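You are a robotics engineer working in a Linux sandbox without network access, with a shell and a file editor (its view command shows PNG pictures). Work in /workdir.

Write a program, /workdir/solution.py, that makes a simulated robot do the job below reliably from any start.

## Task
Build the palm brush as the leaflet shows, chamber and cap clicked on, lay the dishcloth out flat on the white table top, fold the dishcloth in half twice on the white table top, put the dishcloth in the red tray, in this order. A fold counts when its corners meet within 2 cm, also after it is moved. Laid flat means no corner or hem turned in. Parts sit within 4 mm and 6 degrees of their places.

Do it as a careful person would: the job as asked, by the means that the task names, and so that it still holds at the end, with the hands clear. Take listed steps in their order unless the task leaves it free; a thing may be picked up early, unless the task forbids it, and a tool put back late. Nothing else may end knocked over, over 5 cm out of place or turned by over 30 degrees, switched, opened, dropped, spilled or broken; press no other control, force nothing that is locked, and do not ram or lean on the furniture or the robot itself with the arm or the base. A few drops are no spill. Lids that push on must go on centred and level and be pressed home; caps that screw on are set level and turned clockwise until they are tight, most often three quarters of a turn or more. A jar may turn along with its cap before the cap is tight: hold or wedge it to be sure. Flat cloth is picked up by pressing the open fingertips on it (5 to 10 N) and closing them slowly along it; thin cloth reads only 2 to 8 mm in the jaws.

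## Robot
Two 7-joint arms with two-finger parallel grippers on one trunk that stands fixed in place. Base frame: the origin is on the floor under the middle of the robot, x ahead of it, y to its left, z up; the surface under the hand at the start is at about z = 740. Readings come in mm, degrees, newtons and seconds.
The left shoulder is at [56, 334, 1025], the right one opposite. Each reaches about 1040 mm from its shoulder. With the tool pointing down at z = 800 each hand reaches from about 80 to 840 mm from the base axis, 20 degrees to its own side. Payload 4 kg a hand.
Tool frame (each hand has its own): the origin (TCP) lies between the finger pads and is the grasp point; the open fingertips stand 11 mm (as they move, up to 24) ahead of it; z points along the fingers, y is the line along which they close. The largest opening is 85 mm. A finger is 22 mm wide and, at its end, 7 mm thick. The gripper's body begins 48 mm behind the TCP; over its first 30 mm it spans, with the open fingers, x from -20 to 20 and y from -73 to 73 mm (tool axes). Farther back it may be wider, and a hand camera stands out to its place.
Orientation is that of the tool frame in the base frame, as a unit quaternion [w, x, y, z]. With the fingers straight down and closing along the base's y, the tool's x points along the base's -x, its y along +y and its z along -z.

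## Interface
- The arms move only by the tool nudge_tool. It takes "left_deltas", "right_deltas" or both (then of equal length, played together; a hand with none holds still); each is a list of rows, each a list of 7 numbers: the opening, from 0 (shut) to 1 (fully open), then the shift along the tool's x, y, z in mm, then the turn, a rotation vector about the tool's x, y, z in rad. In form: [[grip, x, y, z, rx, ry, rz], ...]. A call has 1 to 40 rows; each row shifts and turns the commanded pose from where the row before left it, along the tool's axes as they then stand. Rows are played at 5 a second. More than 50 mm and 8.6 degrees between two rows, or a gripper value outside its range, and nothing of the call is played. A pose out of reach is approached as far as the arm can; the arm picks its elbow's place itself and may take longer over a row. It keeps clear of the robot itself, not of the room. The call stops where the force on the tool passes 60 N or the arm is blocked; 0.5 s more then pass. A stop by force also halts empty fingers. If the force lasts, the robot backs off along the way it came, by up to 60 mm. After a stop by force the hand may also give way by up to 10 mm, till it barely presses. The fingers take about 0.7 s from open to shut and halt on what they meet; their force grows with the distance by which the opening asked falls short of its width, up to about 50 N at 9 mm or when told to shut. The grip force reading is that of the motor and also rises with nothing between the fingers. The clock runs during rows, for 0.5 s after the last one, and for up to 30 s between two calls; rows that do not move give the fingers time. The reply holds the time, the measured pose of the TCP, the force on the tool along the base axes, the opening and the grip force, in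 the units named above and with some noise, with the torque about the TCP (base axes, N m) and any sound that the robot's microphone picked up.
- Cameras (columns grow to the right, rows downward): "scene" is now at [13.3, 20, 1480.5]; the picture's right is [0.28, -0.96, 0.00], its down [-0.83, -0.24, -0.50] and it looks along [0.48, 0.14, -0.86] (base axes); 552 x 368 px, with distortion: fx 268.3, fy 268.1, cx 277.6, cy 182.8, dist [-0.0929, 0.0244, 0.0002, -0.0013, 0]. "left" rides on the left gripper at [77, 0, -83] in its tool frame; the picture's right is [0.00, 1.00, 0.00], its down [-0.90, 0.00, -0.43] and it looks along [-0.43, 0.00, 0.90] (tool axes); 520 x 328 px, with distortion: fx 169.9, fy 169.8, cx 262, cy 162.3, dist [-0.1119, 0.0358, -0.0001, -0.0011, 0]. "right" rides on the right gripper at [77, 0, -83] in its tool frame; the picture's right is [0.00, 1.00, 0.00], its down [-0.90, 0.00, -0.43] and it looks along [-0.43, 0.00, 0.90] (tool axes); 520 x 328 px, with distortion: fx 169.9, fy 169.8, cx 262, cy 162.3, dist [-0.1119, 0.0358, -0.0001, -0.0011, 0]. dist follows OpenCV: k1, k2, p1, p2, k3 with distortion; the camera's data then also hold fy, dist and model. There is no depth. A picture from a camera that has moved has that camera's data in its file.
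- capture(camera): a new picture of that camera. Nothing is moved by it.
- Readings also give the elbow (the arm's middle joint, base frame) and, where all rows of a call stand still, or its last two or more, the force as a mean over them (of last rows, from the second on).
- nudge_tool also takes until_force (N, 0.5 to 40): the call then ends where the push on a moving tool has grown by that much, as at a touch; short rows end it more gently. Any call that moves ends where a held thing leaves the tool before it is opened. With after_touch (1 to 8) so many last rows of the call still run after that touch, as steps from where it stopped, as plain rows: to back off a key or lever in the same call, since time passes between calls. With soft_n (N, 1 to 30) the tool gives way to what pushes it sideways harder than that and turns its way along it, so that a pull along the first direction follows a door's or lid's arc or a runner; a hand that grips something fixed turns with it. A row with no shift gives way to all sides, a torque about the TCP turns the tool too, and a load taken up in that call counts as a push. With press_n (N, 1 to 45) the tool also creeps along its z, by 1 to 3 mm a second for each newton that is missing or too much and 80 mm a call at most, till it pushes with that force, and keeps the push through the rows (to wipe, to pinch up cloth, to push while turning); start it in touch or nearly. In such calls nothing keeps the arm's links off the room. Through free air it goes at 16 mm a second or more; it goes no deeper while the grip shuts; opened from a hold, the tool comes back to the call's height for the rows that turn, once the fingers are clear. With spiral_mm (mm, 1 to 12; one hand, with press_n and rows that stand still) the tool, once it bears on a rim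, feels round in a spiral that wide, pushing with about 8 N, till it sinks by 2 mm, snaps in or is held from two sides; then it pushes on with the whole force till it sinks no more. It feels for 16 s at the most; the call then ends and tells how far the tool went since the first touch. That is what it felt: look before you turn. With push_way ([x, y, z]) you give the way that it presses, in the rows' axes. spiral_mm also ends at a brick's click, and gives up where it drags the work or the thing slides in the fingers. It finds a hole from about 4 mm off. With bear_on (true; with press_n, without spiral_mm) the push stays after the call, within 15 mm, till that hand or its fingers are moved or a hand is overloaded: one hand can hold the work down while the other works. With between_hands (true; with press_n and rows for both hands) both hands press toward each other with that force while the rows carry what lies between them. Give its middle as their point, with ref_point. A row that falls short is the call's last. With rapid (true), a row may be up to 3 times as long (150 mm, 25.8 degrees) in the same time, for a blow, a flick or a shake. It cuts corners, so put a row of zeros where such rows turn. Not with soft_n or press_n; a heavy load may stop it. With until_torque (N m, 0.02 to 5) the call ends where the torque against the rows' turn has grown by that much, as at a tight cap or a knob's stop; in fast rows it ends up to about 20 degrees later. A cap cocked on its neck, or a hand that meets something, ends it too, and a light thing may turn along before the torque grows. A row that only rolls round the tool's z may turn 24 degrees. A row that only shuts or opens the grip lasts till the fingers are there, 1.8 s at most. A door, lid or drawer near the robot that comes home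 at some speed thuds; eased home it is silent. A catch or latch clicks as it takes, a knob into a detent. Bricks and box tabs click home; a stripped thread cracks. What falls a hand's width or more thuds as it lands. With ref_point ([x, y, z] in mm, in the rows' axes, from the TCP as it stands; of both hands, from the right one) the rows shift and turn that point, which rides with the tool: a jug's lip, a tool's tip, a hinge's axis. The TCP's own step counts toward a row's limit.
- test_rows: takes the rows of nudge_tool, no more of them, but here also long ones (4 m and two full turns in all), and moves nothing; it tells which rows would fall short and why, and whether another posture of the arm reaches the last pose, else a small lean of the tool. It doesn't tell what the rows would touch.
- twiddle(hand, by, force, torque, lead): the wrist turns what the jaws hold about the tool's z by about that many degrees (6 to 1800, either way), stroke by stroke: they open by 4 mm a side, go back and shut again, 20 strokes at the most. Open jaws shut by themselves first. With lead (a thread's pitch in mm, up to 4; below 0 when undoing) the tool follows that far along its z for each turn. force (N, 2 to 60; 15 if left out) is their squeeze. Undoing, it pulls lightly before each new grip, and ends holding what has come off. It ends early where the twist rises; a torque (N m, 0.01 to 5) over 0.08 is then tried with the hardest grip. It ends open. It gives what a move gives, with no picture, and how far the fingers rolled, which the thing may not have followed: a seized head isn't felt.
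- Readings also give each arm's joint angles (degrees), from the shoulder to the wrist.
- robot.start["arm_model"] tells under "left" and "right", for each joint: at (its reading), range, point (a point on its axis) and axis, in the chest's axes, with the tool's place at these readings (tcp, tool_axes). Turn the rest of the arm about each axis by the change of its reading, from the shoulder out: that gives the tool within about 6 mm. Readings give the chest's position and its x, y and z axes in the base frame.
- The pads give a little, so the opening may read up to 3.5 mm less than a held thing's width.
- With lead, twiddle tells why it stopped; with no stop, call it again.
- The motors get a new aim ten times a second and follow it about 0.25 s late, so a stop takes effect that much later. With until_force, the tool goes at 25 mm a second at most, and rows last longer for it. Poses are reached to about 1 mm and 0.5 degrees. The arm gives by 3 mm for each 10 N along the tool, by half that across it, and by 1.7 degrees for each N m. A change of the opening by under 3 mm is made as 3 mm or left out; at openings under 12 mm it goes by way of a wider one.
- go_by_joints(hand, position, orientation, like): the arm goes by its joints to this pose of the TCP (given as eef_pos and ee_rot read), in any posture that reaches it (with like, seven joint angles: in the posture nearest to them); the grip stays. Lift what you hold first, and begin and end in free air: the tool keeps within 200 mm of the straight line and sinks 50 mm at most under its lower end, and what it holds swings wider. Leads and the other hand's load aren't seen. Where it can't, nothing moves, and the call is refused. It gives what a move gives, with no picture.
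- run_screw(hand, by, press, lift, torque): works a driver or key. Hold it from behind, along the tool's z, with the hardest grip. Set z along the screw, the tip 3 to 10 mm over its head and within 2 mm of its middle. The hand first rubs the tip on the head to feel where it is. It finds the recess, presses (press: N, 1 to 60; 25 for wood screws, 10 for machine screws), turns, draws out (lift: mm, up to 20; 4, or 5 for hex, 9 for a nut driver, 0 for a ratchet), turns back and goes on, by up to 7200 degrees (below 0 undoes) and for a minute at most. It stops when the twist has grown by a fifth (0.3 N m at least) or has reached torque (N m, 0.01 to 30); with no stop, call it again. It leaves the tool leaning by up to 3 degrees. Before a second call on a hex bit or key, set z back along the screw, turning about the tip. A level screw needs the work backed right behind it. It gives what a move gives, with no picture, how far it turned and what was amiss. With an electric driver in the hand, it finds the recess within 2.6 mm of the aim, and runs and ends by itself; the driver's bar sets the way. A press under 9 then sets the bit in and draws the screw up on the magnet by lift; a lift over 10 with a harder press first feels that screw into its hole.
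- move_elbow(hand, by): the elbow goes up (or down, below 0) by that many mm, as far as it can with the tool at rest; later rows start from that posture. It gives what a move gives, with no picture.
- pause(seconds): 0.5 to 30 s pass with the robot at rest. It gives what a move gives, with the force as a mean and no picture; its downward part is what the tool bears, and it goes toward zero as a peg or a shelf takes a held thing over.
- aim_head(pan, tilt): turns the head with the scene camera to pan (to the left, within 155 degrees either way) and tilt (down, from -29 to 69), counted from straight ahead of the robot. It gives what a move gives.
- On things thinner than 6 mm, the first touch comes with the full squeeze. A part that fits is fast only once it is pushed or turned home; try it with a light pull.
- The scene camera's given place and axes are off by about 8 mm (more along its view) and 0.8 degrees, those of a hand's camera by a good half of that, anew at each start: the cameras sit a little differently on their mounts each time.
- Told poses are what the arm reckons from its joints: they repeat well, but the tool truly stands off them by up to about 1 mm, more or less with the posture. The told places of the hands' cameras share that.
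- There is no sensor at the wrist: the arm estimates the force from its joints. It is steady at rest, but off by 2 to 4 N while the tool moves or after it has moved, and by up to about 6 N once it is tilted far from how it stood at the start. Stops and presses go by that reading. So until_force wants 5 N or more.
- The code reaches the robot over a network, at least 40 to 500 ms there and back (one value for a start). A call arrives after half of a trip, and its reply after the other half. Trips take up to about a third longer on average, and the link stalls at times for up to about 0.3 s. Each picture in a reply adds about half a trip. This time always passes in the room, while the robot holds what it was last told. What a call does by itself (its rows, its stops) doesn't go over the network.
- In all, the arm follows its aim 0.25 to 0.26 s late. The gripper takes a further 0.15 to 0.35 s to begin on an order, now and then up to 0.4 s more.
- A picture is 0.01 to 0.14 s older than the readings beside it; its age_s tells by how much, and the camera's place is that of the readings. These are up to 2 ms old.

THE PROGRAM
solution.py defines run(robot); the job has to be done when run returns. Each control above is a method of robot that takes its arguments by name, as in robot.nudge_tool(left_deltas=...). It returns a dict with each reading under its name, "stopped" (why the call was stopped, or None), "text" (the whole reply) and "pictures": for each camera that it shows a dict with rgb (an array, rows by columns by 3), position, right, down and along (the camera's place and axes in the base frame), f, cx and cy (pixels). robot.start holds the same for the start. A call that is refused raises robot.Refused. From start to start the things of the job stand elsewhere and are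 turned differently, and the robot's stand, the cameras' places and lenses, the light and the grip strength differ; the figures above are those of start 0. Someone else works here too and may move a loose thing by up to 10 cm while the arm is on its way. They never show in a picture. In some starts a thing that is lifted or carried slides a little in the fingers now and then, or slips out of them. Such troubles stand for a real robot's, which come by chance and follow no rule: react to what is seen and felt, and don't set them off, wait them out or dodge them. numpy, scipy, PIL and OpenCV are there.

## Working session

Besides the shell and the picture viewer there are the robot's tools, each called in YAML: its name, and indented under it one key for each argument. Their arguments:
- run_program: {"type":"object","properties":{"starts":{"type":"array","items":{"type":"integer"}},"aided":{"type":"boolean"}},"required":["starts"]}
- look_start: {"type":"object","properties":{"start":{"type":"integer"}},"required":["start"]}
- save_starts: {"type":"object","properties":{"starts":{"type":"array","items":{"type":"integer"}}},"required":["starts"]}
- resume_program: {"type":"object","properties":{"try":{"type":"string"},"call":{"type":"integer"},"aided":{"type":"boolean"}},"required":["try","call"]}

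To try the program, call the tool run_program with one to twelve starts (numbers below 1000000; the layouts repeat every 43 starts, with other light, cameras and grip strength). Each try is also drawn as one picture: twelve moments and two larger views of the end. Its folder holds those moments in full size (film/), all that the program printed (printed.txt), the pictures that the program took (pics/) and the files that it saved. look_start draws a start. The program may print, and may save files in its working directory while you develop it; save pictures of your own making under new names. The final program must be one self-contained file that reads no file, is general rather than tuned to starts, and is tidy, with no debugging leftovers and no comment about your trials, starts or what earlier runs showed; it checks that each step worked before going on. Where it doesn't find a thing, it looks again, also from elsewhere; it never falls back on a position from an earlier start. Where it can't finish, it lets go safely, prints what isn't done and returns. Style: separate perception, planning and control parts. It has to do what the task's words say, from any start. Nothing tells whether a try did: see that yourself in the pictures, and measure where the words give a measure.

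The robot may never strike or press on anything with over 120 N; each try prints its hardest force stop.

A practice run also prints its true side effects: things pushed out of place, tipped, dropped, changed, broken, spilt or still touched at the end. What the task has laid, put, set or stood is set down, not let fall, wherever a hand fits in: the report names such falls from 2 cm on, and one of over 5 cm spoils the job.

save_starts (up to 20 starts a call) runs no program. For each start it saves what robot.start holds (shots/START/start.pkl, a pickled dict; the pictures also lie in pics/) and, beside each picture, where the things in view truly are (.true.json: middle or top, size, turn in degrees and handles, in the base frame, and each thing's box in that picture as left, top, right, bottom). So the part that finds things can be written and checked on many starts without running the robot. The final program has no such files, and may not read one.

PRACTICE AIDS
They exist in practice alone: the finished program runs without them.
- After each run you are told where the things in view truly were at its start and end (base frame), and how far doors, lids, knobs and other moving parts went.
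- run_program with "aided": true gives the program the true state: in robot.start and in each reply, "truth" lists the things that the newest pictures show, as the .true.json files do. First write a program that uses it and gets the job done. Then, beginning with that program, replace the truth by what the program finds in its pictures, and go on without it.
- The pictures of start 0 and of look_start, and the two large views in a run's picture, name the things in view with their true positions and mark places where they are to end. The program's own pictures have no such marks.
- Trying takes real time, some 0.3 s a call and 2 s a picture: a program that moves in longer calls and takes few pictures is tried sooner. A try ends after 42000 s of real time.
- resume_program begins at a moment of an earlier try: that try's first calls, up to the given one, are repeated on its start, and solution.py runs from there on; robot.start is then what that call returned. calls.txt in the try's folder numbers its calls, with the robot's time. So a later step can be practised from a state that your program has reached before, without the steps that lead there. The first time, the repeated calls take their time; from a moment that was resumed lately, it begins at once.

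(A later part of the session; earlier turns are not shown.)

run_program:
  starts: [1010,1011,1012,1013,1014,1015,1016,1017,1018,1019,1020,1021]

```text
start 1010: the program ran to its end; ended at 575 s after 305 calls; force stops 0; side effects: none; picture: runs/160_start1010/film.png
truly, at the start (base frame, mm): drip dish middle [619.0, 250.0, 756.0], turned -67.0 degrees; drain grid middle [706.0, -21.0, 748.0], turned 1.0 degrees; bristle head middle [463.0, -87.0, 758.0], turned -126.0 degrees; soap chamber middle [675.0, 97.0, 759.0], turned 116.0 degrees; push cap middle [581.0, 93.0, 750.0], turned -89.0 degrees; dishcloth middle [581.0, -275.0, 760.0], its own corners [[552.0, -246.0, 741.0], [533.0, -329.0, 741.0], [660.0, -363.0, 741.0], [677.0, -161.0, 741.0]], 35% lying open; white table top top [610.0, 150.0, 740.0], turned 90.0 degrees; set tray top [411.0, 126.0, 744.0], turned -63.0 degrees; red tray middle [411.0, 126.0, 754.0], turned -63.0 degrees; sandal soap middle [455.0, 315.0, 749.0], turned -81.0 degrees; rose soap middle [370.0, 315.0, 749.0], turned -95.0 degrees; sampler box right side middle [422.0, 414.0, 741.0], turned to -0.0 degrees (shut 90.0, open 0.0); sampler box right front ear middle [332.0, 414.0, 741.0], turned to -0.0 degrees (shut 90.0, open 0.0); sampler box right back ear middle [511.0, 414.0, 741.0], turned to 0.0 degrees (shut 90.0, open 0.0)
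truly, at the end (base frame, mm): drip dish middle [618.0, 249.0, 756.0], turned -68.0 degrees; bristle head middle [617.0, 250.0, 782.0], turned -89.0 degrees; soap chamber middle [617.0, 250.0, 812.0], turned 126.0 degrees; push cap middle [617.0, 250.0, 835.0], turned -103.0 degrees; dishcloth middle [412.0, 121.0, 748.0], its own corners [[452.0, 210.0, 750.0], [454.0, 211.0, 745.0], [451.0, 211.0, 746.0], [457.0, 209.0, 748.0]], 26% lying open; white table top top [610.0, 150.0, 740.0], turned 90.0 degrees; set tray top [411.0, 126.0, 744.0], turned -63.0 degrees; sampler box left side middle [422.0, 626.0, 741.0], turned to -0.0 degrees (shut 90.0, open 0.0); sampler box left front ear middle [332.0, 626.0, 741.0], turned to -0.0 degrees (shut 90.0, open 0.0); sampler box middle [422.0, 520.0, 741.0], turned -90.0 degrees; sampler box front wall middle [333.0, 520.0, 741.0], turned to -0.0 degrees (shut 90.0, open 0.0); neem soap middle [415.0, 725.0, 749.0], turned -88.0 degrees; sampler box wall top middle [305.0, 520.0, 741.0], turned to -0.0 degrees (shut 90.0, open 0.0); lemon soap middle [330.0, 725.0, 749.0], turned -102.0 degrees; sampler box left back ear middle [511.0, 626.0, 741.0], turned to 0.0 degrees (shut 90.0, open 0.0); sampler box inner wall middle [277.0, 520.0, 741.0], turned to -0.0 degrees (shut 90.0, open 0.0)
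truly, parts that move: sampler box right side turns from 90 (shut) to 0 (open) degrees: -0 at the start, -0 to -0 on the way, -0 at the end; sampler box right front ear turns from 90 (shut) to 0 (open) degrees: -0 at the start, -0 to -0 on the way, -0 at the end; sampler box right back ear turns from 90 (shut) to 0 (open) degrees: 0 at the start, 0 to 0 on the way, 0 at the end; sampler box left side turns from 90 (shut) to 0 (open) degrees: -0 at the start, -0 to -0 on the way, -0 at the end; sampler box left front ear turns from 90 (shut) to 0 (open) degrees: -0 at the start, -0 to -0 on the way, -0 at the end; sampler box front wall turns from 90 (shut) to 0 (open) degrees: -0 at the start, -0 to -0 on the way, -0 at the end; sampler box wall top turns from 90 (shut) to 0 (open) degrees: -0 at the start, -0 to -0 on the way, -0 at the end; sampler box left back ear turns from 90 (shut) to 0 (open) degrees: 0 at the start, 0 to 0 on the way, 0 at the end
The drain grid is in place.
The bristle head is in place.
The soap chamber is in place.
The push cap is in place.
check the brush: the brush stood 2.9 mm off the middle
The job is done.

start 1011: the program ran to its end; ended at 560 s after 305 calls; force stops 0; side effects: none; picture: runs/160_start1011/film.png
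truly, at the start (base frame, mm): drip dish middle [599.0, 99.0, 756.0], turned 170.0 degrees; drain grid middle [619.0, -62.0, 748.0], turned 91.0 degrees; bristle head middle [435.0, 182.0, 758.0], turned -24.0 degrees; soap chamber middle [704.0, 230.0, 759.0], turned 153.0 degrees; push cap middle [545.0, 214.0, 750.0], turned 22.0 degrees; dishcloth middle [525.0, -266.0, 761.0], its own corners [[494.0, -245.0, 741.0], [477.0, -325.0, 741.0], [626.0, -334.0, 741.0], [582.0, -150.0, 741.0]], 28% lying open; white table top top [610.0, 150.0, 740.0], turned 90.0 degrees; set tray top [408.0, -30.0, 744.0], turned -104.0 degrees; sandal soap middle [455.0, 315.0, 749.0], turned -81.0 degrees; red tray middle [408.0, -30.0, 754.0], turned -104.0 degrees; rose soap middle [370.0, 315.0, 749.0], turned -95.0 degrees; sampler box right back ear middle [511.0, 414.0, 741.0], turned to 0.0 degrees (shut 90.0, open 0.0); sampler box right side middle [422.0, 414.0, 741.0], turned to -0.0 degrees (shut 90.0, open 0.0); sampler box right lid wing middle [598.0, 425.0, 741.0], turned to 0.0 degrees (shut 90.0, open 0.0); brush leaflet middle [837.0, -44.0, 873.0], turned -93.0 degrees; sampler box right front ear middle [332.0, 414.0, 741.0], turned to -0.0 degrees (shut 90.0, open 0.0)
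truly, at the end (base frame, mm): drip dish middle [599.0, 99.0, 756.0], turned 170.0 degrees; bristle head middle [600.0, 99.0, 782.0], turned -25.0 degrees; soap chamber middle [600.0, 99.0, 812.0], turned -129.0 degrees; push cap middle [600.0, 99.0, 835.0], turned 13.0 degrees; dishcloth middle [406.0, -42.0, 748.0], its own corners [[493.0, 5.0, 749.0], [497.0, 0.0, 745.0], [497.0, 0.0, 747.0], [495.0, -1.0, 749.0]], 26% lying open; white table top top [610.0, 150.0, 740.0], turned 90.0 degrees; set tray top [408.0, -30.0, 744.0], turned -104.0 degrees; sampler box left side middle [422.0, 626.0, 741.0], turned to -0.0 degrees (shut 90.0, open 0.0); sampler box left front ear middle [332.0, 626.0, 741.0], turned to -0.0 degrees (shut 90.0, open 0.0); sampler box middle [422.0, 520.0, 741.0], turned -90.0 degrees; sampler box front wall middle [333.0, 520.0, 741.0], turned to -0.0 degrees (shut 90.0, open 0.0); neem soap middle [415.0, 725.0, 749.0], turned -88.0 degrees; sampler box wall top middle [305.0, 520.0, 741.0], turned to -0.0 degrees (shut 90.0, open 0.0); lemon soap middle [330.0, 725.0, 749.0], turned -102.0 degrees; sampler box left back ear middle [511.0, 626.0, 741.0], turned to 0.0 degrees (shut 90.0, open 0.0); sampler box inner wall middle [277.0, 520.0, 741.0], turned to -0.0 degrees (shut 90.0, open 0.0)
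truly, parts that move: sampler box right back ear turns from 90 (shut) to 0 (open) degrees: 0 at the start, 0 to 0 on the way, 0 at the end; sampler box right side turns from 90 (shut) to 0 (open) degrees: -0 at the start, -0 to -0 on the way, -0 at the end; sampler box right lid wing turns from 90 (shut) to 0 (open) degrees: 0 at the start, 0 to 0 on the way, 0 at the end; sampler box right front ear turns from 90 (shut) to 0 (open) degrees: -0 at the start, -0 to -0 on the way, -0 at the end; sampler box left side turns from 90 (shut) to 0 (open) degrees: -0 at the start, -0 to -0 on the way, -0 at the end; sampler box left front ear turns from 90 (shut) to 0 (open) degrees: -0 at the start, -0 to -0 on the way, -0 at the end; sampler box front wall turns from 90 (shut) to 0 (open) degrees: -0 at the start, -0 to -0 on the way, -0 at the end; sampler box wall top turns from 90 (shut) to 0 (open) degrees: -0 at the start, -0 to -0 on the way, -0 at the end
The drain grid is in place.
The bristle head is in place.
The soap chamber is in place.
The push cap is in place.
check the brush: the brush stood 2.5 mm off the middle
The job is done.

start 1012: the program ran to its end; ended at 563 s after 292 calls; force stops 0; side effects: none; picture: runs/160_start1012/film.png
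truly, at the start (base frame, mm): drip dish middle [570.0, -77.0, 756.0], turned 96.0 degrees; drain grid middle [683.0, -10.0, 748.0], turned 157.0 degrees; bristle head middle [650.0, 172.0, 758.0], turned -26.0 degrees; soap chamber middle [567.0, 78.0, 759.0], turned 17.0 degrees; push cap middle [548.0, 181.0, 750.0], turned -118.0 degrees; dishcloth middle [634.0, -328.0, 756.0], its own corners [[589.0, -314.0, 743.0], [583.0, -408.0, 748.0], [741.0, -388.0, 741.0], [659.0, -200.0, 741.0]], 32% lying open; white table top top [660.0, 100.0, 740.0], turned 90.0 degrees; set tray top [394.0, -11.0, 744.0], turned -91.0 degrees; sandal soap middle [505.0, 265.0, 749.0], turned -81.0 degrees; rose soap middle [420.0, 265.0, 749.0], turned -95.0 degrees; red tray middle [394.0, -11.0, 754.0], turned -91.0 degrees; sampler box right back ear middle [561.0, 364.0, 741.0], turned to 0.0 degrees (shut 90.0, open 0.0); sampler box right side middle [472.0, 364.0, 741.0], turned to -0.0 degrees (shut 90.0, open 0.0); sampler box right front ear middle [382.0, 364.0, 741.0], turned to -0.0 degrees (shut 90.0, open 0.0); sampler box right lid wing middle [648.0, 375.0, 741.0], turned to 0.0 degrees (shut 90.0, open 0.0); sampler box back wall middle [561.0, 470.0, 741.0], turned to -0.0 degrees (shut 90.0, open 0.0)
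truly, at the end (base frame, mm): drip dish middle [573.0, -76.0, 756.0], turned 97.0 degrees; drain grid middle [573.0, -75.0, 756.0], turned 70.0 degrees; bristle head middle [574.0, -77.0, 782.0], turned -49.0 degrees; soap chamber middle [574.0, -77.0, 812.0], turned 6.0 degrees; push cap middle [574.0, -77.0, 835.0], turned -139.0 degrees; dishcloth middle [399.0, -9.0, 748.0], its own corners [[468.0, 63.0, 750.0], [467.0, 65.0, 745.0], [467.0, 64.0, 747.0], [467.0, 61.0, 748.0]], 25% lying open; white table top top [660.0, 100.0, 740.0], turned 90.0 degrees; set tray top [394.0, -11.0, 744.0], turned -91.0 degrees; sampler box left front ear middle [382.0, 576.0, 741.0], turned to -0.0 degrees (shut 90.0, open 0.0); lemon soap middle [380.0, 675.0, 749.0], turned -102.0 degrees; neem soap middle [465.0, 675.0, 749.0], turned -88.0 degrees; sampler box left side middle [472.0, 576.0, 741.0], turned to -0.0 degrees (shut 90.0, open 0.0); sampler box front wall middle [383.0, 470.0, 741.0], turned to -0.0 degrees (shut 90.0, open 0.0); sampler box wall top middle [355.0, 470.0, 741.0], turned to -0.0 degrees (shut 90.0, open 0.0); sampler box inner wall middle [327.0, 470.0, 741.0], turned to -0.0 degrees (shut 90.0, open 0.0); sampler box middle [472.0, 470.0, 741.0], turned -90.0 degrees
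truly, parts that move: sampler box right back ear turns from 90 (shut) to 0 (open) degrees: 0 at the start, 0 to 0 on the way, 0 at the end; sampler box right side turns from 90 (shut) to 0 (open) degrees: -0 at the start, -0 to -0 on the way, -0 at the end; sampler box right front ear turns from 90 (shut) to 0 (open) degrees: -0 at the start, -0 to -0 on the way, -0 at the end; sampler box right lid wing turns from 90 (shut) to 0 (open) degrees: 0 at the start, 0 to 0 on the way, 0 at the end; sampler box back wall turns from 90 (shut) to 0 (open) degrees: -0 at the start, -0 to -0 on the way, -0 at the end; sampler box left front ear turns from 90 (shut) to 0 (open) degrees: -0 at the start, -0 to -0 on the way, -0 at the end; sampler box left side turns from 90 (shut) to 0 (open) degrees: -0 at the start, -0 to -0 on the way, -0 at the end; sampler box front wall turns from 90 (shut) to 0 (open) degrees: -0 at the start, -0 to -0 on the way, -0 at the end
The drain grid is in place.
The bristle head is in place.
The soap chamber is in place.
The push cap is in place.
The job is done.

start 1013: the program ran to its end; ended at 620 s after 318 calls; force stops 0; side effects: none; picture: runs/160_start1013/film.png
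truly, at the start (base frame, mm): drip dish middle [664.0, -19.0, 756.0], turned -145.0 degrees; drain grid middle [770.0, 142.0, 748.0], turned -13.0 degrees; bristle head middle [624.0, 108.0, 758.0], turned -137.0 degrees; soap chamber middle [616.0, 238.0, 759.0], turned -61.0 degrees; push cap middle [570.0, -61.0, 750.0], turned 135.0 degrees; dishcloth middle [623.0, -292.0, 759.0], its own corners [[588.0, -248.0, 741.0], [575.0, -349.0, 741.0], [675.0, -337.0, 741.0], [622.0, -192.0, 743.0]], 29% lying open; white table top top [660.0, 150.0, 740.0], turned 90.0 degrees; set tray top [400.0, 53.0, 744.0], turned -104.0 degrees; sandal soap middle [505.0, 315.0, 749.0], turned -81.0 degrees; rose soap middle [420.0, 315.0, 749.0], turned -95.0 degrees; red tray middle [400.0, 53.0, 754.0], turned -104.0 degrees; sampler box right side middle [472.0, 414.0, 741.0], turned to -0.0 degrees (shut 90.0, open 0.0); sampler box right back ear middle [561.0, 414.0, 741.0], turned to 0.0 degrees (shut 90.0, open 0.0); sampler box right front ear middle [382.0, 414.0, 741.0], turned to -0.0 degrees (shut 90.0, open 0.0); sampler box right lid wing middle [648.0, 425.0, 741.0], turned to 0.0 degrees (shut 90.0, open 0.0); sampler box middle [472.0, 520.0, 741.0], turned -90.0 degrees
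truly, at the end (base frame, mm): drip dish middle [664.0, -19.0, 756.0], turned -145.0 degrees; drain grid middle [665.0, -19.0, 756.0], turned 14.0 degrees; bristle head middle [665.0, -18.0, 782.0], turned -145.0 degrees; soap chamber middle [665.0, -18.0, 812.0], turned -81.0 degrees; push cap middle [665.0, -18.0, 835.0], turned 136.0 degrees; dishcloth middle [402.0, 40.0, 748.0], its own corners [[487.0, 93.0, 749.0], [486.0, 90.0, 745.0], [489.0, 89.0, 747.0], [490.0, 87.0, 748.0]], 26% lying open; white table top top [660.0, 150.0, 740.0], turned 90.0 degrees; set tray top [400.0, 53.0, 744.0], turned -104.0 degrees; sampler box left front ear middle [382.0, 626.0, 741.0], turned to -0.0 degrees (shut 90.0, open 0.0); sampler box front wall middle [383.0, 520.0, 741.0], turned to -0.0 degrees (shut 90.0, open 0.0); sampler box left side middle [472.0, 626.0, 741.0], turned to -0.0 degrees (shut 90.0, open 0.0); sampler box wall top middle [355.0, 520.0, 741.0], turned to -0.0 degrees (shut 90.0, open 0.0); sampler box inner wall middle [328.0, 520.0, 741.0], turned to -0.0 degrees (shut 90.0, open 0.0); lemon soap middle [380.0, 725.0, 749.0], turned -102.0 degrees; sampler box middle [472.0, 520.0, 741.0], turned -90.0 degrees; neem soap middle [465.0, 725.0, 749.0], turned -88.0 degrees
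truly, parts that move: sampler box right side turns from 90 (shut) to 0 (open) degrees: -0 at the start, -0 to -0 on the way, -0 at the end; sampler box right back ear turns from 90 (shut) to 0 (open) degrees: 0 at the start, 0 to 0 on the way, 0 at the end; sampler box right front ear turns from 90 (shut) to 0 (open) degrees: -0 at the start, -0 to -0 on the way, -0 at the end; sampler box right lid wing turns from 90 (shut) to 0 (open) degrees: 0 at the start, 0 to 0 on the way, 0 at the end; sampler box left front ear turns from 90 (shut) to 0 (open) degrees: -0 at the start, -0 to -0 on the way, -0 at the end; sampler box front wall turns from 90 (shut) to 0 (open) degrees: -0 at the start, -0 to -0 on the way, -0 at the end; sampler box left side turns from 90 (shut) to 0 (open) degrees: -0 at the start, -0 to -0 on the way, -0 at the end; sampler box wall top turns from 90 (shut) to 0 (open) degrees: -0 at the start, -0 to -0 on the way, -0 at the end
The drain grid is in place.
The bristle head is in place.
The soap chamber is in place.
The push cap is in place.
dishcloth: a hand missed it
The job is done.

start 1014: the program ran to its end; ended at 626 s after 303 calls; force stops 0; side effects: none; picture: runs/160_start1014/film.png
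truly, at the start (base frame, mm): drip dish middle [630.0, 40.0, 756.0], turned -74.0 degrees; drain grid middle [651.0, 238.0, 748.0], turned -43.0 degrees; bristle head middle [504.0, 68.0, 758.0], turned -110.0 degrees; soap chamber middle [547.0, 168.0, 759.0], turned -127.0 degrees; push cap middle [491.0, -38.0, 750.0], turned 128.0 degrees; dishcloth middle [565.0, -282.0, 761.0], its own corners [[509.0, -242.0, 741.0], [536.0, -343.0, 746.0], [641.0, -319.0, 741.0], [569.0, -166.0, 741.0]], 28% lying open; white table top top [610.0, 150.0, 740.0], turned 90.0 degrees; set tray top [336.0, 57.0, 744.0], turned -86.0 degrees; sandal soap middle [455.0, 315.0, 749.0], turned -81.0 degrees; rose soap middle [370.0, 315.0, 749.0], turned -95.0 degrees; red tray middle [336.0, 57.0, 754.0], turned -86.0 degrees; sampler box right back ear middle [511.0, 414.0, 741.0], turned to 0.0 degrees (shut 90.0, open 0.0); sampler box right side middle [422.0, 414.0, 741.0], turned to -0.0 degrees (shut 90.0, open 0.0); sampler box right lid wing middle [598.0, 425.0, 741.0], turned to 0.0 degrees (shut 90.0, open 0.0); sampler box right front ear middle [332.0, 414.0, 741.0], turned to -0.0 degrees (shut 90.0, open 0.0); brush leaflet middle [819.0, -117.0, 873.0], turned -97.0 degrees
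truly, at the end (base frame, mm): drip dish middle [631.0, 40.0, 756.0], turned -74.0 degrees; bristle head middle [630.0, 40.0, 782.0], turned -111.0 degrees; soap chamber middle [630.0, 40.0, 812.0], turned -133.0 degrees; push cap middle [630.0, 40.0, 835.0], turned 132.0 degrees; dishcloth middle [353.0, 49.0, 748.0], its own corners [[418.0, 120.0, 749.0], [424.0, 120.0, 745.0], [425.0, 119.0, 746.0], [427.0, 114.0, 749.0]], 26% lying open; white table top top [610.0, 150.0, 740.0], turned 90.0 degrees; set tray top [335.0, 60.0, 744.0], turned -86.0 degrees; sampler box left side middle [422.0, 626.0, 741.0], turned to -0.0 degrees (shut 90.0, open 0.0); sampler box left front ear middle [332.0, 626.0, 741.0], turned to -0.0 degrees (shut 90.0, open 0.0); sampler box middle [422.0, 520.0, 741.0], turned -90.0 degrees; sampler box front wall middle [333.0, 520.0, 741.0], turned to -0.0 degrees (shut 90.0, open 0.0); neem soap middle [415.0, 725.0, 749.0], turned -88.0 degrees; sampler box wall top middle [305.0, 520.0, 741.0], turned to -0.0 degrees (shut 90.0, open 0.0); lemon soap middle [330.0, 725.0, 749.0], turned -102.0 degrees; sampler box left back ear middle [511.0, 626.0, 741.0], turned to 0.0 degrees (shut 90.0, open 0.0); sampler box inner wall middle [277.0, 520.0, 741.0], turned to -0.0 degrees (shut 90.0, open 0.0)
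truly, parts that move: sampler box right back ear turns from 90 (shut) to 0 (open) degrees: 0 at the start, 0 to 0 on the way, 0 at the end; sampler box right side turns from 90 (shut) to 0 (open) degrees: -0 at the start, -0 to -0 on the way, -0 at the end; sampler box right lid wing turns from 90 (shut) to 0 (open) degrees: 0 at the start, 0 to 0 on the way, 0 at the end; sampler box right front ear turns from 90 (shut) to 0 (open) degrees: -0 at the start, -0 to -0 on the way, -0 at the end; sampler box left side turns from 90 (shut) to 0 (open) degrees: -0 at the start, -0 to -0 on the way, -0 at the end; sampler box left front ear turns from 90 (shut) to 0 (open) degrees: -0 at the start, -0 to -0 on the way, -0 at the end; sampler box front wall turns from 90 (shut) to 0 (open) degrees: -0 at the start, -0 to -0 on the way, -0 at the end; sampler box wall top turns from 90 (shut) to 0 (open) degrees: -0 at the start, -0 to -0 on the way, -0 at the end
The drain grid is in place.
The bristle head is in place.
The soap chamber is in place.
The push cap is in place.
check the brush: the brush stood 2.4 mm off the middle
The job is done.

start 1015: the program ran to its end; ended at 618 s after 321 calls; force stops 0; side effects: none; picture: runs/160_start1015/film.png
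truly, at the start (base frame, mm): drip dish middle [713.0, -61.0, 756.0], turned 73.0 degrees; drain grid middle [721.0, 154.0, 748.0], turned -48.0 degrees; bristle head middle [586.0, 106.0, 758.0], turned 47.0 degrees; soap chamber middle [686.0, 34.0, 759.0], turned 94.0 degrees; push cap middle [579.0, -6.0, 750.0], turned -152.0 degrees; dishcloth middle [640.0, -312.0, 758.0], its own corners [[597.0, -284.0, 741.0], [600.0, -374.0, 741.0], [710.0, -378.0, 741.0], [631.0, -215.0, 741.0]], 32% lying open; white table top top [660.0, 100.0, 740.0], turned 90.0 degrees; set tray top [408.0, -65.0, 744.0], turned -95.0 degrees; red tray middle [408.0, -65.0, 754.0], turned -95.0 degrees; rose soap middle [420.0, 265.0, 749.0], turned -95.0 degrees; sandal soap middle [505.0, 265.0, 749.0], turned -81.0 degrees; sampler box right side middle [472.0, 364.0, 741.0], turned to -0.0 degrees (shut 90.0, open 0.0); sampler box right front ear middle [382.0, 364.0, 741.0], turned to -0.0 degrees (shut 90.0, open 0.0); sampler box right back ear middle [561.0, 364.0, 741.0], turned to 0.0 degrees (shut 90.0, open 0.0)
truly, at the end (base frame, mm): drip dish middle [715.0, -61.0, 756.0], turned 73.0 degrees; bristle head middle [715.0, -62.0, 782.0], turned 30.0 degrees; soap chamber middle [715.0, -62.0, 812.0], turned 101.0 degrees; push cap middle [715.0, -62.0, 835.0], turned -159.0 degrees; dishcloth middle [418.0, -57.0, 748.0], its own corners [[489.0, 9.0, 750.0], [484.0, 22.0, 745.0], [486.0, 20.0, 746.0], [490.0, 10.0, 748.0]], 26% lying open; white table top top [660.0, 100.0, 740.0], turned 90.0 degrees; set tray top [408.0, -65.0, 744.0], turned -95.0 degrees; sampler box left front ear middle [382.0, 576.0, 741.0], turned to -0.0 degrees (shut 90.0, open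 0.0); lemon soap middle [380.0, 675.0, 749.0], turned -102.0 degrees; neem soap middle [465.0, 675.0, 749.0], turned -88.0 degrees; sampler box left side middle [472.0, 576.0, 741.0], turned to -0.0 degrees (shut 90.0, open 0.0); sampler box front wall middle [383.0, 470.0, 741.0], turned to -0.0 degrees (shut 90.0, open 0.0); sampler box wall top middle [355.0, 470.0, 741.0], turned to -0.0 degrees (shut 90.0, open 0.0); sampler box inner wall middle [327.0, 470.0, 741.0], turned to -0.0 degrees (shut 90.0, open 0.0); sampler box middle [472.0, 470.0, 741.0], turned -90.0 degrees; pumice middle [550.0, 675.0, 749.0], turned -74.0 degrees
truly, parts that move: sampler box right side turns from 90 (shut) to 0 (open) degrees: -0 at the start, -0 to -0 on the way, -0 at the end; sampler box right front ear turns from 90 (shut) to 0 (open) degrees: -0 at the start, -0 to -0 on the way, -0 at the end; sampler box right back ear turns from 90 (shut) to 0 (open) degrees: 0 at the start, 0 to 0 on the way, 0 at the end; sampler box left front ear turns from 90 (shut) to 0 (open) degrees: -0 at the start, -0 to -0 on the way, -0 at the end; sampler box left side turns from 90 (shut) to 0 (open) degrees: -0 at the start, -0 to -0 on the way, -0 at the end; sampler box front wall turns from 90 (shut) to 0 (open) degrees: -0 at the start, -0 to -0 on the way, -0 at the end; sampler box wall top turns from 90 (shut) to 0 (open) degrees: -0 at the start, -0 to -0 on the way, -0 at the end; sampler box inner wall turns from 90 (shut) to 0 (open) degrees: -0 at the start, -0 to -0 on the way, -0 at the end
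The drain grid is in place.
The bristle head is in place.
The soap chamber is in place.
fit the push cap: the fingers missed the push cap
The push cap is in place.
check the brush: the brush stood 2.1 mm off the middle
The job is done.

start 1016: the program ran to its end; ended at 603 s after 318 calls; force stops 0; side effects: none; picture: runs/160_start1016/film.png
truly, at the start (base frame, mm): drip dish middle [586.0, 307.0, 756.0], turned 157.0 degrees; drain grid middle [556.0, 148.0, 748.0], turned 34.0 degrees; bristle head middle [580.0, -83.0, 758.0], turned -71.0 degrees; soap chamber middle [673.0, -65.0, 759.0], turned 173.0 degrees; push cap middle [639.0, 84.0, 750.0], turned 35.0 degrees; dishcloth middle [572.0, -281.0, 760.0], its own corners [[528.0, -221.0, 741.0], [526.0, -333.0, 741.0], [617.0, -345.0, 741.0], [595.0, -170.0, 741.0]], 29% lying open; white table top top [610.0, 150.0, 740.0], turned 90.0 degrees; set tray top [370.0, 0.0, 744.0], turned -69.0 degrees; sandal soap middle [455.0, 315.0, 749.0], turned -81.0 degrees; rose soap middle [370.0, 315.0, 749.0], turned -95.0 degrees; sampler box right back ear middle [511.0, 414.0, 741.0], turned to 0.0 degrees (shut 90.0, open 0.0); sampler box right side middle [422.0, 414.0, 741.0], turned to -0.0 degrees (shut 90.0, open 0.0); sampler box right lid wing middle [598.0, 425.0, 741.0], turned to 0.0 degrees (shut 90.0, open 0.0); sampler box right front ear middle [332.0, 414.0, 741.0], turned to -0.0 degrees (shut 90.0, open 0.0); red tray middle [370.0, 0.0, 754.0], turned -69.0 degrees; sampler box back wall middle [512.0, 520.0, 741.0], turned to -0.0 degrees (shut 90.0, open 0.0)
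truly, at the end (base frame, mm): drip dish middle [586.0, 307.0, 756.0], turned 157.0 degrees; bristle head middle [585.0, 306.0, 782.0], turned -36.0 degrees; soap chamber middle [585.0, 306.0, 812.0], turned -172.0 degrees; push cap middle [585.0, 306.0, 835.0], turned 55.0 degrees; dishcloth middle [377.0, -1.0, 748.0], its own corners [[422.0, 85.0, 750.0], [425.0, 87.0, 745.0], [424.0, 87.0, 747.0], [424.0, 87.0, 748.0]], 26% lying open; white table top top [610.0, 150.0, 740.0], turned 90.0 degrees; set tray top [370.0, 0.0, 744.0], turned -69.0 degrees; sampler box left side middle [422.0, 626.0, 741.0], turned to -0.0 degrees (shut 90.0, open 0.0); sampler box left front ear middle [332.0, 626.0, 741.0], turned to -0.0 degrees (shut 90.0, open 0.0); sampler box middle [422.0, 520.0, 741.0], turned -90.0 degrees; sampler box front wall middle [333.0, 520.0, 741.0], turned to -0.0 degrees (shut 90.0, open 0.0); neem soap middle [415.0, 725.0, 749.0], turned -88.0 degrees; sampler box wall top middle [305.0, 520.0, 741.0], turned to -0.0 degrees (shut 90.0, open 0.0); lemon soap middle [330.0, 725.0, 749.0], turned -102.0 degrees; sampler box left back ear middle [511.0, 626.0, 741.0], turned to 0.0 degrees (shut 90.0, open 0.0); sampler box inner wall middle [278.0, 520.0, 741.0], turned to -0.0 degrees (shut 90.0, open 0.0)
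truly, parts that move: sampler box right back ear turns from 90 (shut) to 0 (open) degrees: 0 at the start, 0 to 0 on the way, 0 at the end; sampler box right side turns from 90 (shut) to 0 (open) degrees: -0 at the start, -0 to -0 on the way, -0 at the end; sampler box right lid wing turns from 90 (shut) to 0 (open) degrees: 0 at the start, 0 to 0 on the way, 0 at the end; sampler box right front ear turns from 90 (shut) to 0 (open) degrees: -0 at the start, -0 to -0 on the way, -0 at the end; sampler box back wall turns from 90 (shut) to 0 (open) degrees: -0 at the start, -0 to -0 on the way, -0 at the end; sampler box left side turns from 90 (shut) to 0 (open) degrees: -0 at the start, -0 to -0 on the way, -0 at the end; sampler box left front ear turns from 90 (shut) to 0 (open) degrees: -0 at the start, -0 to -0 on the way, -0 at the end; sampler box front wall turns from 90 (shut) to 0 (open) degrees: -0 at the start, -0 to -0 on the way, -0 at the end
fit the drain grid: the fingers missed the drain grid
The drain grid is in place.
The bristle head is in place.
The soap chamber is in place.
The push cap is in place.
The job is done.

start 1017: the program ran to its end; ended at 618 s after 309 calls; force stops 0; side effects: none; picture: runs/160_start1017/film.png
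truly, at the start (base frame, mm): drip dish middle [637.0, -67.0, 756.0], turned 14.0 degrees; drain grid middle [523.0, 165.0, 748.0], turned 19.0 degrees; bristle head middle [608.0, 277.0, 758.0], turned -106.0 degrees; soap chamber middle [610.0, 161.0, 759.0], turned -139.0 degrees; push cap middle [601.0, 68.0, 750.0], turned 54.0 degrees; dishcloth middle [580.0, -323.0, 759.0], its own corners [[555.0, -284.0, 741.0], [541.0, -373.0, 741.0], [669.0, -435.0, 742.0], [643.0, -210.0, 741.0]], 33% lying open; white table top top [610.0, 150.0, 740.0], turned 90.0 degrees; set tray top [337.0, 40.0, 744.0], turned -95.0 degrees; sandal soap middle [455.0, 315.0, 749.0], turned -81.0 degrees; rose soap middle [370.0, 315.0, 749.0], turned -95.0 degrees; sampler box right back ear middle [511.0, 414.0, 741.0], turned to 0.0 degrees (shut 90.0, open 0.0); sampler box right side middle [422.0, 414.0, 741.0], turned to -0.0 degrees (shut 90.0, open 0.0); sampler box right lid wing middle [598.0, 425.0, 741.0], turned to 0.0 degrees (shut 90.0, open 0.0); sampler box right front ear middle [332.0, 414.0, 741.0], turned to -0.0 degrees (shut 90.0, open 0.0); sampler box back wall middle [511.0, 520.0, 741.0], turned to -0.0 degrees (shut 90.0, open 0.0); sampler box middle [422.0, 520.0, 741.0], turned -90.0 degrees
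truly, at the end (base frame, mm): drip dish middle [637.0, -68.0, 756.0], turned 14.0 degrees; bristle head middle [637.0, -67.0, 782.0], turned -136.0 degrees; soap chamber middle [637.0, -67.0, 812.0], turned -156.0 degrees; push cap middle [637.0, -67.0, 835.0], turned 43.0 degrees; dishcloth middle [339.0, 35.0, 748.0], its own corners [[414.0, 100.0, 750.0], [415.0, 99.0, 745.0], [415.0, 100.0, 747.0], [416.0, 99.0, 748.0]], 25% lying open; white table top top [610.0, 150.0, 740.0], turned 90.0 degrees; set tray top [337.0, 40.0, 744.0], turned -95.0 degrees; sampler box left side middle [422.0, 626.0, 741.0], turned to -0.0 degrees (shut 90.0, open 0.0); sampler box left front ear middle [332.0, 626.0, 741.0], turned to -0.0 degrees (shut 90.0, open 0.0); sampler box middle [422.0, 520.0, 741.0], turned -90.0 degrees; sampler box front wall middle [333.0, 520.0, 741.0], turned to -0.0 degrees (shut 90.0, open 0.0); neem soap middle [415.0, 725.0, 749.0], turned -88.0 degrees; sampler box wall top middle [305.0, 520.0, 741.0], turned to -0.0 degrees (shut 90.0, open 0.0); lemon soap middle [330.0, 725.0, 749.0], turned -102.0 degrees; sampler box left back ear middle [511.0, 626.0, 741.0], turned to 0.0 degrees (shut 90.0, open 0.0); sampler box inner wall middle [277.0, 520.0, 741.0], turned to -0.0 degrees (shut 90.0, open 0.0)
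truly, parts that move: sampler box right back ear turns from 90 (shut) to 0 (open) degrees: 0 at the start, 0 to 0 on the way, 0 at the end; sampler box right side turns from 90 (shut) to 0 (open) degrees: -0 at the start, -0 to -0 on the way, -0 at the end; sampler box right lid wing turns from 90 (shut) to 0 (open) degrees: 0 at the start, 0 to 0 on the way, 0 at the end; sampler box right front ear turns from 90 (shut) to 0 (open) degrees: -0 at the start, -0 to -0 on the way, -0 at the end; sampler box back wall turns from 90 (shut) to 0 (open) degrees: -0 at the start, -0 to -0 on the way, -0 at the end; sampler box left side turns from 90 (shut) to 0 (open) degrees: -0 at the start, -0 to -0 on the way, -0 at the end; sampler box left front ear turns from 90 (shut) to 0 (open) degrees: -0 at the start, -0 to -0 on the way, -0 at the end; sampler box front wall turns from 90 (shut) to 0 (open) degrees: -0 at the start, -0 to -0 on the way, -0 at the end
The drain grid is in place.
The bristle head is in place.
The soap chamber is in place.
The push cap is in place.
check the brush: the brush stood 2.7 mm off the middle
The job is done.

start 1018: the program ran to its end; ended at 592 s after 302 calls; force stops 0; side effects: none; picture: runs/160_start1018/film.png
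truly, at the start (base frame, mm): drip dish middle [519.0, 78.0, 756.0], turned -76.0 degrees; drain grid middle [657.0, 192.0, 748.0], turned 64.0 degrees; bristle head middle [525.0, 211.0, 758.0], turned -78.0 degrees; soap chamber middle [697.0, 295.0, 759.0], turned -105.0 degrees; push cap middle [663.0, 17.0, 750.0], turned 42.0 degrees; dishcloth middle [545.0, -290.0, 758.0], its own corners [[470.0, -266.0, 741.0], [529.0, -352.0, 741.0], [639.0, -290.0, 745.0], [550.0, -158.0, 741.0]], 29% lying open; white table top top [610.0, 150.0, 740.0], turned 90.0 degrees; set tray top [341.0, 113.0, 744.0], turned -96.0 degrees; sandal soap middle [455.0, 315.0, 749.0], turned -81.0 degrees; rose soap middle [370.0, 315.0, 749.0], turned -95.0 degrees; sampler box right back ear middle [511.0, 414.0, 741.0], turned to 0.0 degrees (shut 90.0, open 0.0); sampler box right side middle [422.0, 414.0, 741.0], turned to -0.0 degrees (shut 90.0, open 0.0); red tray middle [341.0, 113.0, 754.0], turned -96.0 degrees; sampler box right lid wing middle [598.0, 425.0, 741.0], turned to 0.0 degrees (shut 90.0, open 0.0); sampler box right front ear middle [332.0, 414.0, 741.0], turned to -0.0 degrees (shut 90.0, open 0.0); sampler box back wall middle [512.0, 520.0, 741.0], turned to -0.0 degrees (shut 90.0, open 0.0)
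truly, at the end (base frame, mm): drip dish middle [520.0, 78.0, 756.0], turned -76.0 degrees; bristle head middle [519.0, 78.0, 782.0], turned -92.0 degrees; soap chamber middle [519.0, 78.0, 812.0], turned -116.0 degrees; push cap middle [519.0, 78.0, 835.0], turned 116.0 degrees; dishcloth middle [353.0, 125.0, 748.0], its own corners [[426.0, 187.0, 750.0], [429.0, 195.0, 745.0], [429.0, 193.0, 747.0], [427.0, 189.0, 748.0]], 26% lying open; white table top top [610.0, 150.0, 740.0], turned 90.0 degrees; set tray top [341.0, 113.0, 744.0], turned -96.0 degrees; sampler box left side middle [422.0, 626.0, 741.0], turned to -0.0 degrees (shut 90.0, open 0.0); sampler box left front ear middle [332.0, 626.0, 741.0], turned to -0.0 degrees (shut 90.0, open 0.0); sampler box middle [422.0, 520.0, 741.0], turned -90.0 degrees; sampler box front wall middle [333.0, 520.0, 741.0], turned to -0.0 degrees (shut 90.0, open 0.0); neem soap middle [415.0, 725.0, 749.0], turned -88.0 degrees; sampler box wall top middle [305.0, 520.0, 741.0], turned to -0.0 degrees (shut 90.0, open 0.0); lemon soap middle [330.0, 725.0, 749.0], turned -102.0 degrees; sampler box left back ear middle [511.0, 626.0, 741.0], turned to 0.0 degrees (shut 90.0, open 0.0); sampler box inner wall middle [278.0, 520.0, 741.0], turned to -0.0 degrees (shut 90.0, open 0.0)
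truly, parts that move: sampler box right back ear turns from 90 (shut) to 0 (open) degrees: 0 at the start, 0 to 0 on the way, 0 at the end; sampler box right side turns from 90 (shut) to 0 (open) degrees: -0 at the start, -0 to -0 on the way, -0 at the end; sampler box right lid wing turns from 90 (shut) to 0 (open) degrees: 0 at the start, 0 to 0 on the way, 0 at the end; sampler box right front ear turns from 90 (shut) to 0 (open) degrees: -0 at the start, -0 to -0 on the way, -0 at the end; sampler box back wall turns from 90 (shut) to 0 (open) degrees: -0 at the start, -0 to -0 on the way, -0 at the end; sampler box left side turns from 90 (shut) to 0 (open) degrees: -0 at the start, -0 to -0 on the way, -0 at the end; sampler box left front ear turns from 90 (shut) to 0 (open) degrees: -0 at the start, -0 to -0 on the way, -0 at the end; sampler box front wall turns from 90 (shut) to 0 (open) degrees: -0 at the start, -0 to -0 on the way, -0 at the end
The drain grid is in place.
The bristle head is in place.
The soap chamber is in place.
The push cap is in place.
check the brush: the brush stood 2.9 mm off the middle
The job is done.

start 1019: the program ran to its end; ended at 676 s after 305 calls; force stops 0; side effects: none; picture: runs/160_start1019/film.png
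truly, at the start (base frame, mm): drip dish middle [639.0, -35.0, 756.0], turned 159.0 degrees; drain grid middle [582.0, 173.0, 748.0], turned 44.0 degrees; bristle head middle [611.0, 69.0, 758.0], turned -44.0 degrees; soap chamber middle [645.0, 267.0, 759.0], turned -88.0 degrees; push cap middle [661.0, 155.0, 750.0], turned -73.0 degrees; dishcloth middle [541.0, -291.0, 760.0], its own corners [[516.0, -267.0, 741.0], [506.0, -350.0, 742.0], [618.0, -363.0, 741.0], [620.0, -176.0, 741.0]], 29% lying open; white table top top [610.0, 150.0, 740.0], turned 90.0 degrees; set tray top [400.0, 142.0, 744.0], turned -100.0 degrees; red tray middle [400.0, 142.0, 754.0], turned -100.0 degrees; sandal soap middle [455.0, 315.0, 749.0], turned -81.0 degrees; rose soap middle [370.0, 315.0, 749.0], turned -95.0 degrees; sampler box right back ear middle [511.0, 414.0, 741.0], turned to 0.0 degrees (shut 90.0, open 0.0); sampler box right side middle [422.0, 414.0, 741.0], turned to -0.0 degrees (shut 90.0, open 0.0); sampler box right lid wing middle [598.0, 425.0, 741.0], turned to 0.0 degrees (shut 90.0, open 0.0); sampler box right front ear middle [332.0, 414.0, 741.0], turned to -0.0 degrees (shut 90.0, open 0.0); sampler box back wall middle [512.0, 520.0, 741.0], turned to -0.0 degrees (shut 90.0, open 0.0)
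truly, at the end (base frame, mm): drip dish middle [640.0, -35.0, 756.0], turned 159.0 degrees; bristle head middle [640.0, -34.0, 782.0], turned -53.0 degrees; soap chamber middle [640.0, -34.0, 812.0], turned -114.0 degrees; push cap middle [640.0, -34.0, 835.0], turned -88.0 degrees; dishcloth middle [407.0, 142.0, 748.0], its own corners [[492.0, 191.0, 750.0], [492.0, 188.0, 745.0], [493.0, 188.0, 747.0], [494.0, 189.0, 749.0]], 26% lying open; white table top top [610.0, 150.0, 740.0], turned 90.0 degrees; set tray top [400.0, 142.0, 744.0], turned -100.0 degrees; sampler box left side middle [422.0, 626.0, 741.0], turned to -0.0 degrees (shut 90.0, open 0.0); sampler box left front ear middle [332.0, 626.0, 741.0], turned to -0.0 degrees (shut 90.0, open 0.0); sampler box middle [422.0, 520.0, 741.0], turned -90.0 degrees; sampler box front wall middle [333.0, 520.0, 741.0], turned to -0.0 degrees (shut 90.0, open 0.0); neem soap middle [415.0, 725.0, 749.0], turned -88.0 degrees; sampler box wall top middle [305.0, 520.0, 741.0], turned to -0.0 degrees (shut 90.0, open 0.0); sampler box left back ear middle [511.0, 626.0, 741.0], turned to 0.0 degrees (shut 90.0, open 0.0); lemon soap middle [330.0, 725.0, 749.0], turned -102.0 degrees; sampler box inner wall middle [278.0, 520.0, 741.0], turned to -0.0 degrees (shut 90.0, open 0.0)
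truly, parts that move: sampler box right back ear turns from 90 (shut) to 0 (open) degrees: 0 at the start, 0 to 0 on the way, 0 at the end; sampler box right side turns from 90 (shut) to 0 (open) degrees: -0 at the start, -0 to -0 on the way, -0 at the end; sampler box right lid wing turns from 90 (shut) to 0 (open) degrees: 0 at the start, 0 to 0 on the way, 0 at the end; sampler box right front ear turns from 90 (shut) to 0 (open) degrees: -0 at the start, -0 to -0 on the way, -0 at the end; sampler box back wall turns from 90 (shut) to 0 (open) degrees: -0 at the start, -0 to -0 on the way, -0 at the end; sampler box left side turns from 90 (shut) to 0 (open) degrees: -0 at the start, -0 to -0 on the way, -0 at the end; sampler box left front ear turns from 90 (shut) to 0 (open) degrees: -0 at the start, -0 to -0 on the way, -0 at the end; sampler box front wall turns from 90 (shut) to 0 (open) degrees: -0 at the start, -0 to -0 on the way, -0 at the end
The drain grid is in place.
The bristle head is in place.
The soap chamber is in place.
The push cap is in place.
check the brush: the brush stood 2.3 mm off the middle
The job is done.

start 1020: the program ran to its end; ended at 563 s after 316 calls; force stops 0; side effects: none; picture: runs/160_start1020/film.png
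truly, at the start (base frame, mm): drip dish middle [587.0, 86.0, 756.0], turned 0.0 degrees; drain grid middle [577.0, 191.0, 748.0], turned -119.0 degrees; bristle head middle [696.0, 87.0, 758.0], turned 53.0 degrees; soap chamber middle [610.0, -13.0, 759.0], turned -144.0 degrees; push cap middle [447.0, 219.0, 750.0], turned -142.0 degrees; dishcloth middle [566.0, -274.0, 759.0], its own corners [[537.0, -261.0, 741.0], [533.0, -343.0, 741.0], [664.0, -354.0, 741.0], [664.0, -174.0, 741.0]], 30% lying open; white table top top [610.0, 150.0, 740.0], turned 90.0 degrees; set tray top [406.0, 50.0, 744.0], turned -94.0 degrees; sandal soap middle [455.0, 315.0, 749.0], turned -81.0 degrees; rose soap middle [370.0, 315.0, 749.0], turned -95.0 degrees; sampler box right back ear middle [511.0, 414.0, 741.0], turned to 0.0 degrees (shut 90.0, open 0.0); sampler box right side middle [422.0, 414.0, 741.0], turned to -0.0 degrees (shut 90.0, open 0.0); sampler box right lid wing middle [598.0, 425.0, 741.0], turned to 0.0 degrees (shut 90.0, open 0.0); sampler box right front ear middle [332.0, 414.0, 741.0], turned to -0.0 degrees (shut 90.0, open 0.0); red tray middle [406.0, 50.0, 754.0], turned -94.0 degrees; sampler box back wall middle [511.0, 520.0, 741.0], turned to -0.0 degrees (shut 90.0, open 0.0)
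truly, at the end (base frame, mm): drip dish middle [588.0, 85.0, 756.0], turned 0.0 degrees; bristle head middle [587.0, 85.0, 782.0], turned 141.0 degrees; soap chamber middle [587.0, 85.0, 812.0], turned -135.0 degrees; push cap middle [587.0, 85.0, 835.0], turned -152.0 degrees; dishcloth middle [413.0, 41.0, 748.0], its own corners [[492.0, 100.0, 749.0], [490.0, 101.0, 745.0], [489.0, 99.0, 747.0], [494.0, 93.0, 748.0]], 26% lying open; white table top top [610.0, 150.0, 740.0], turned 90.0 degrees; set tray top [406.0, 50.0, 744.0], turned -94.0 degrees; sampler box left side middle [422.0, 626.0, 741.0], turned to -0.0 degrees (shut 90.0, open 0.0); sampler box left front ear middle [332.0, 626.0, 741.0], turned to -0.0 degrees (shut 90.0, open 0.0); sampler box middle [422.0, 520.0, 741.0], turned -90.0 degrees; sampler box front wall middle [333.0, 520.0, 741.0], turned to -0.0 degrees (shut 90.0, open 0.0); neem soap middle [415.0, 725.0, 749.0], turned -88.0 degrees; sampler box wall top middle [305.0, 520.0, 741.0], turned to -0.0 degrees (shut 90.0, open 0.0); lemon soap middle [330.0, 725.0, 749.0], turned -102.0 degrees; sampler box left back ear middle [511.0, 626.0, 741.0], turned to 0.0 degrees (shut 90.0, open 0.0); sampler box inner wall middle [277.0, 520.0, 741.0], turned to -0.0 degrees (shut 90.0, open 0.0)
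truly, parts that move: sampler box right back ear turns from 90 (shut) to 0 (open) degrees: 0 at the start, 0 to 0 on the way, 0 at the end; sampler box right side turns from 90 (shut) to 0 (open) degrees: -0 at the start, -0 to -0 on the way, -0 at the end; sampler box right lid wing turns from 90 (shut) to 0 (open) degrees: 0 at the start, 0 to 0 on the way, 0 at the end; sampler box right front ear turns from 90 (shut) to 0 (open) degrees: -0 at the start, -0 to -0 on the way, -0 at the end; sampler box back wall turns from 90 (shut) to 0 (open) degrees: -0 at the start, -0 to -0 on the way, -0 at the end; sampler box left side turns from 90 (shut) to 0 (open) degrees: -0 at the start, -0 to -0 on the way, -0 at the end; sampler box left front ear turns from 90 (shut) to 0 (open) degrees: -0 at the start, -0 to -0 on the way, -0 at the end; sampler box front wall turns from 90 (shut) to 0 (open) degrees: -0 at the start, -0 to -0 on the way, -0 at the end
The drain grid is in place.
The bristle head is in place.
The soap chamber is in place.
The push cap is in place.
check the brush: the brush stood 2.5 mm off the middle
check the brush: the brush stood 1.9 mm off the middle
The job is done.

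start 1021: the program ran to its end; ended at 685 s after 338 calls; force stops 0; side effects: none; picture: runs/160_start1021/film.png
truly, at the start (base frame, mm): drip dish middle [617.0, 73.0, 756.0], turned 9.0 degrees; drain grid middle [570.0, 192.0, 748.0], turned -81.0 degrees; bristle head middle [654.0, 310.0, 758.0], turned 176.0 degrees; soap chamber middle [686.0, 416.0, 759.0], turned -136.0 degrees; push cap middle [766.0, 151.0, 750.0], turned 159.0 degrees; dishcloth middle [622.0, -170.0, 760.0], its own corners [[603.0, -132.0, 741.0], [578.0, -220.0, 741.0], [694.0, -279.0, 741.0], [724.0, -73.0, 745.0]], 29% lying open; white table top top [660.0, 250.0, 740.0], turned 90.0 degrees; set tray top [395.0, 193.0, 744.0], turned -81.0 degrees; rose soap middle [420.0, 415.0, 749.0], turned -95.0 degrees; sandal soap middle [505.0, 415.0, 749.0], turned -81.0 degrees; sampler box right side middle [472.0, 514.0, 741.0], turned to -0.0 degrees (shut 90.0, open 0.0); sampler box right front ear middle [382.0, 514.0, 741.0], turned to -0.0 degrees (shut 90.0, open 0.0); red tray middle [395.0, 193.0, 754.0], turned -81.0 degrees; sampler box right back ear middle [561.0, 514.0, 741.0], turned to 0.0 degrees (shut 90.0, open 0.0); sampler box right lid wing middle [648.0, 525.0, 741.0], turned to 0.0 degrees (shut 90.0, open 0.0); sampler box middle [472.0, 620.0, 741.0], turned -90.0 degrees
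truly, at the end (base frame, mm): drip dish middle [618.0, 73.0, 756.0], turned 9.0 degrees; bristle head middle [616.0, 73.0, 782.0], turned -103.0 degrees; soap chamber middle [616.0, 73.0, 812.0], turned 114.0 degrees; push cap middle [616.0, 73.0, 835.0], turned 63.0 degrees; dishcloth middle [383.0, 168.0, 753.0], its own corners [[441.0, 257.0, 746.0], [348.0, 147.0, 745.0], [355.0, 163.0, 745.0], [445.0, 257.0, 745.0]], 26% lying open; white table top top [660.0, 250.0, 740.0], turned 90.0 degrees; set tray top [395.0, 193.0, 744.0], turned -81.0 degrees; sampler box front wall middle [383.0, 620.0, 741.0], turned to -0.0 degrees (shut 90.0, open 0.0); sampler box wall top middle [355.0, 620.0, 741.0], turned to -0.0 degrees (shut 90.0, open 0.0); sampler box inner wall middle [328.0, 620.0, 741.0], turned to -0.0 degrees (shut 90.0, open 0.0); sampler box middle [472.0, 620.0, 741.0], turned -90.0 degrees; sampler box right front ear middle [382.0, 514.0, 741.0], turned to -0.0 degrees (shut 90.0, open 0.0); sampler box right side middle [472.0, 514.0, 741.0], turned to -0.0 degrees (shut 90.0, open 0.0); sampler box left front ear middle [382.0, 726.0, 741.0], turned to -0.0 degrees (shut 90.0, open 0.0); sampler box left side middle [472.0, 726.0, 741.0], turned to -0.0 degrees (shut 90.0, open 0.0); sampler box back wall middle [562.0, 620.0, 741.0], turned to -0.0 degrees (shut 90.0, open 0.0)
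truly, parts that move: sampler box right side turns from 90 (shut) to 0 (open) degrees: -0 at the start, -0 to -0 on the way, -0 at the end; sampler box right front ear turns from 90 (shut) to 0 (open) degrees: -0 at the start, -0 to -0 on the way, -0 at the end; sampler box right back ear turns from 90 (shut) to 0 (open) degrees: 0 at the start, 0 to 0 on the way, 0 at the end; sampler box right lid wing turns from 90 (shut) to 0 (open) degrees: 0 at the start, 0 to 0 on the way, 0 at the end; sampler box front wall turns from 90 (shut) to 0 (open) degrees: -0 at the start, -0 to -0 on the way, -0 at the end; sampler box wall top turns from 90 (shut) to 0 (open) degrees: -0 at the start, -0 to -0 on the way, -0 at the end; sampler box inner wall turns from 90 (shut) to 0 (open) degrees: -0 at the start, -0 to -0 on the way, -0 at the end; sampler box left front ear turns from 90 (shut) to 0 (open) degrees: -0 at the start, -0 to -0 on the way, -0 at the end
The drain grid is in place.
The bristle head is in place.
The soap chamber is in place.
fit the push cap: the push cap is not where it was seen
The push cap is in place.
check the brush: the brush stood 3.0 mm off the middle
The job is done.
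```

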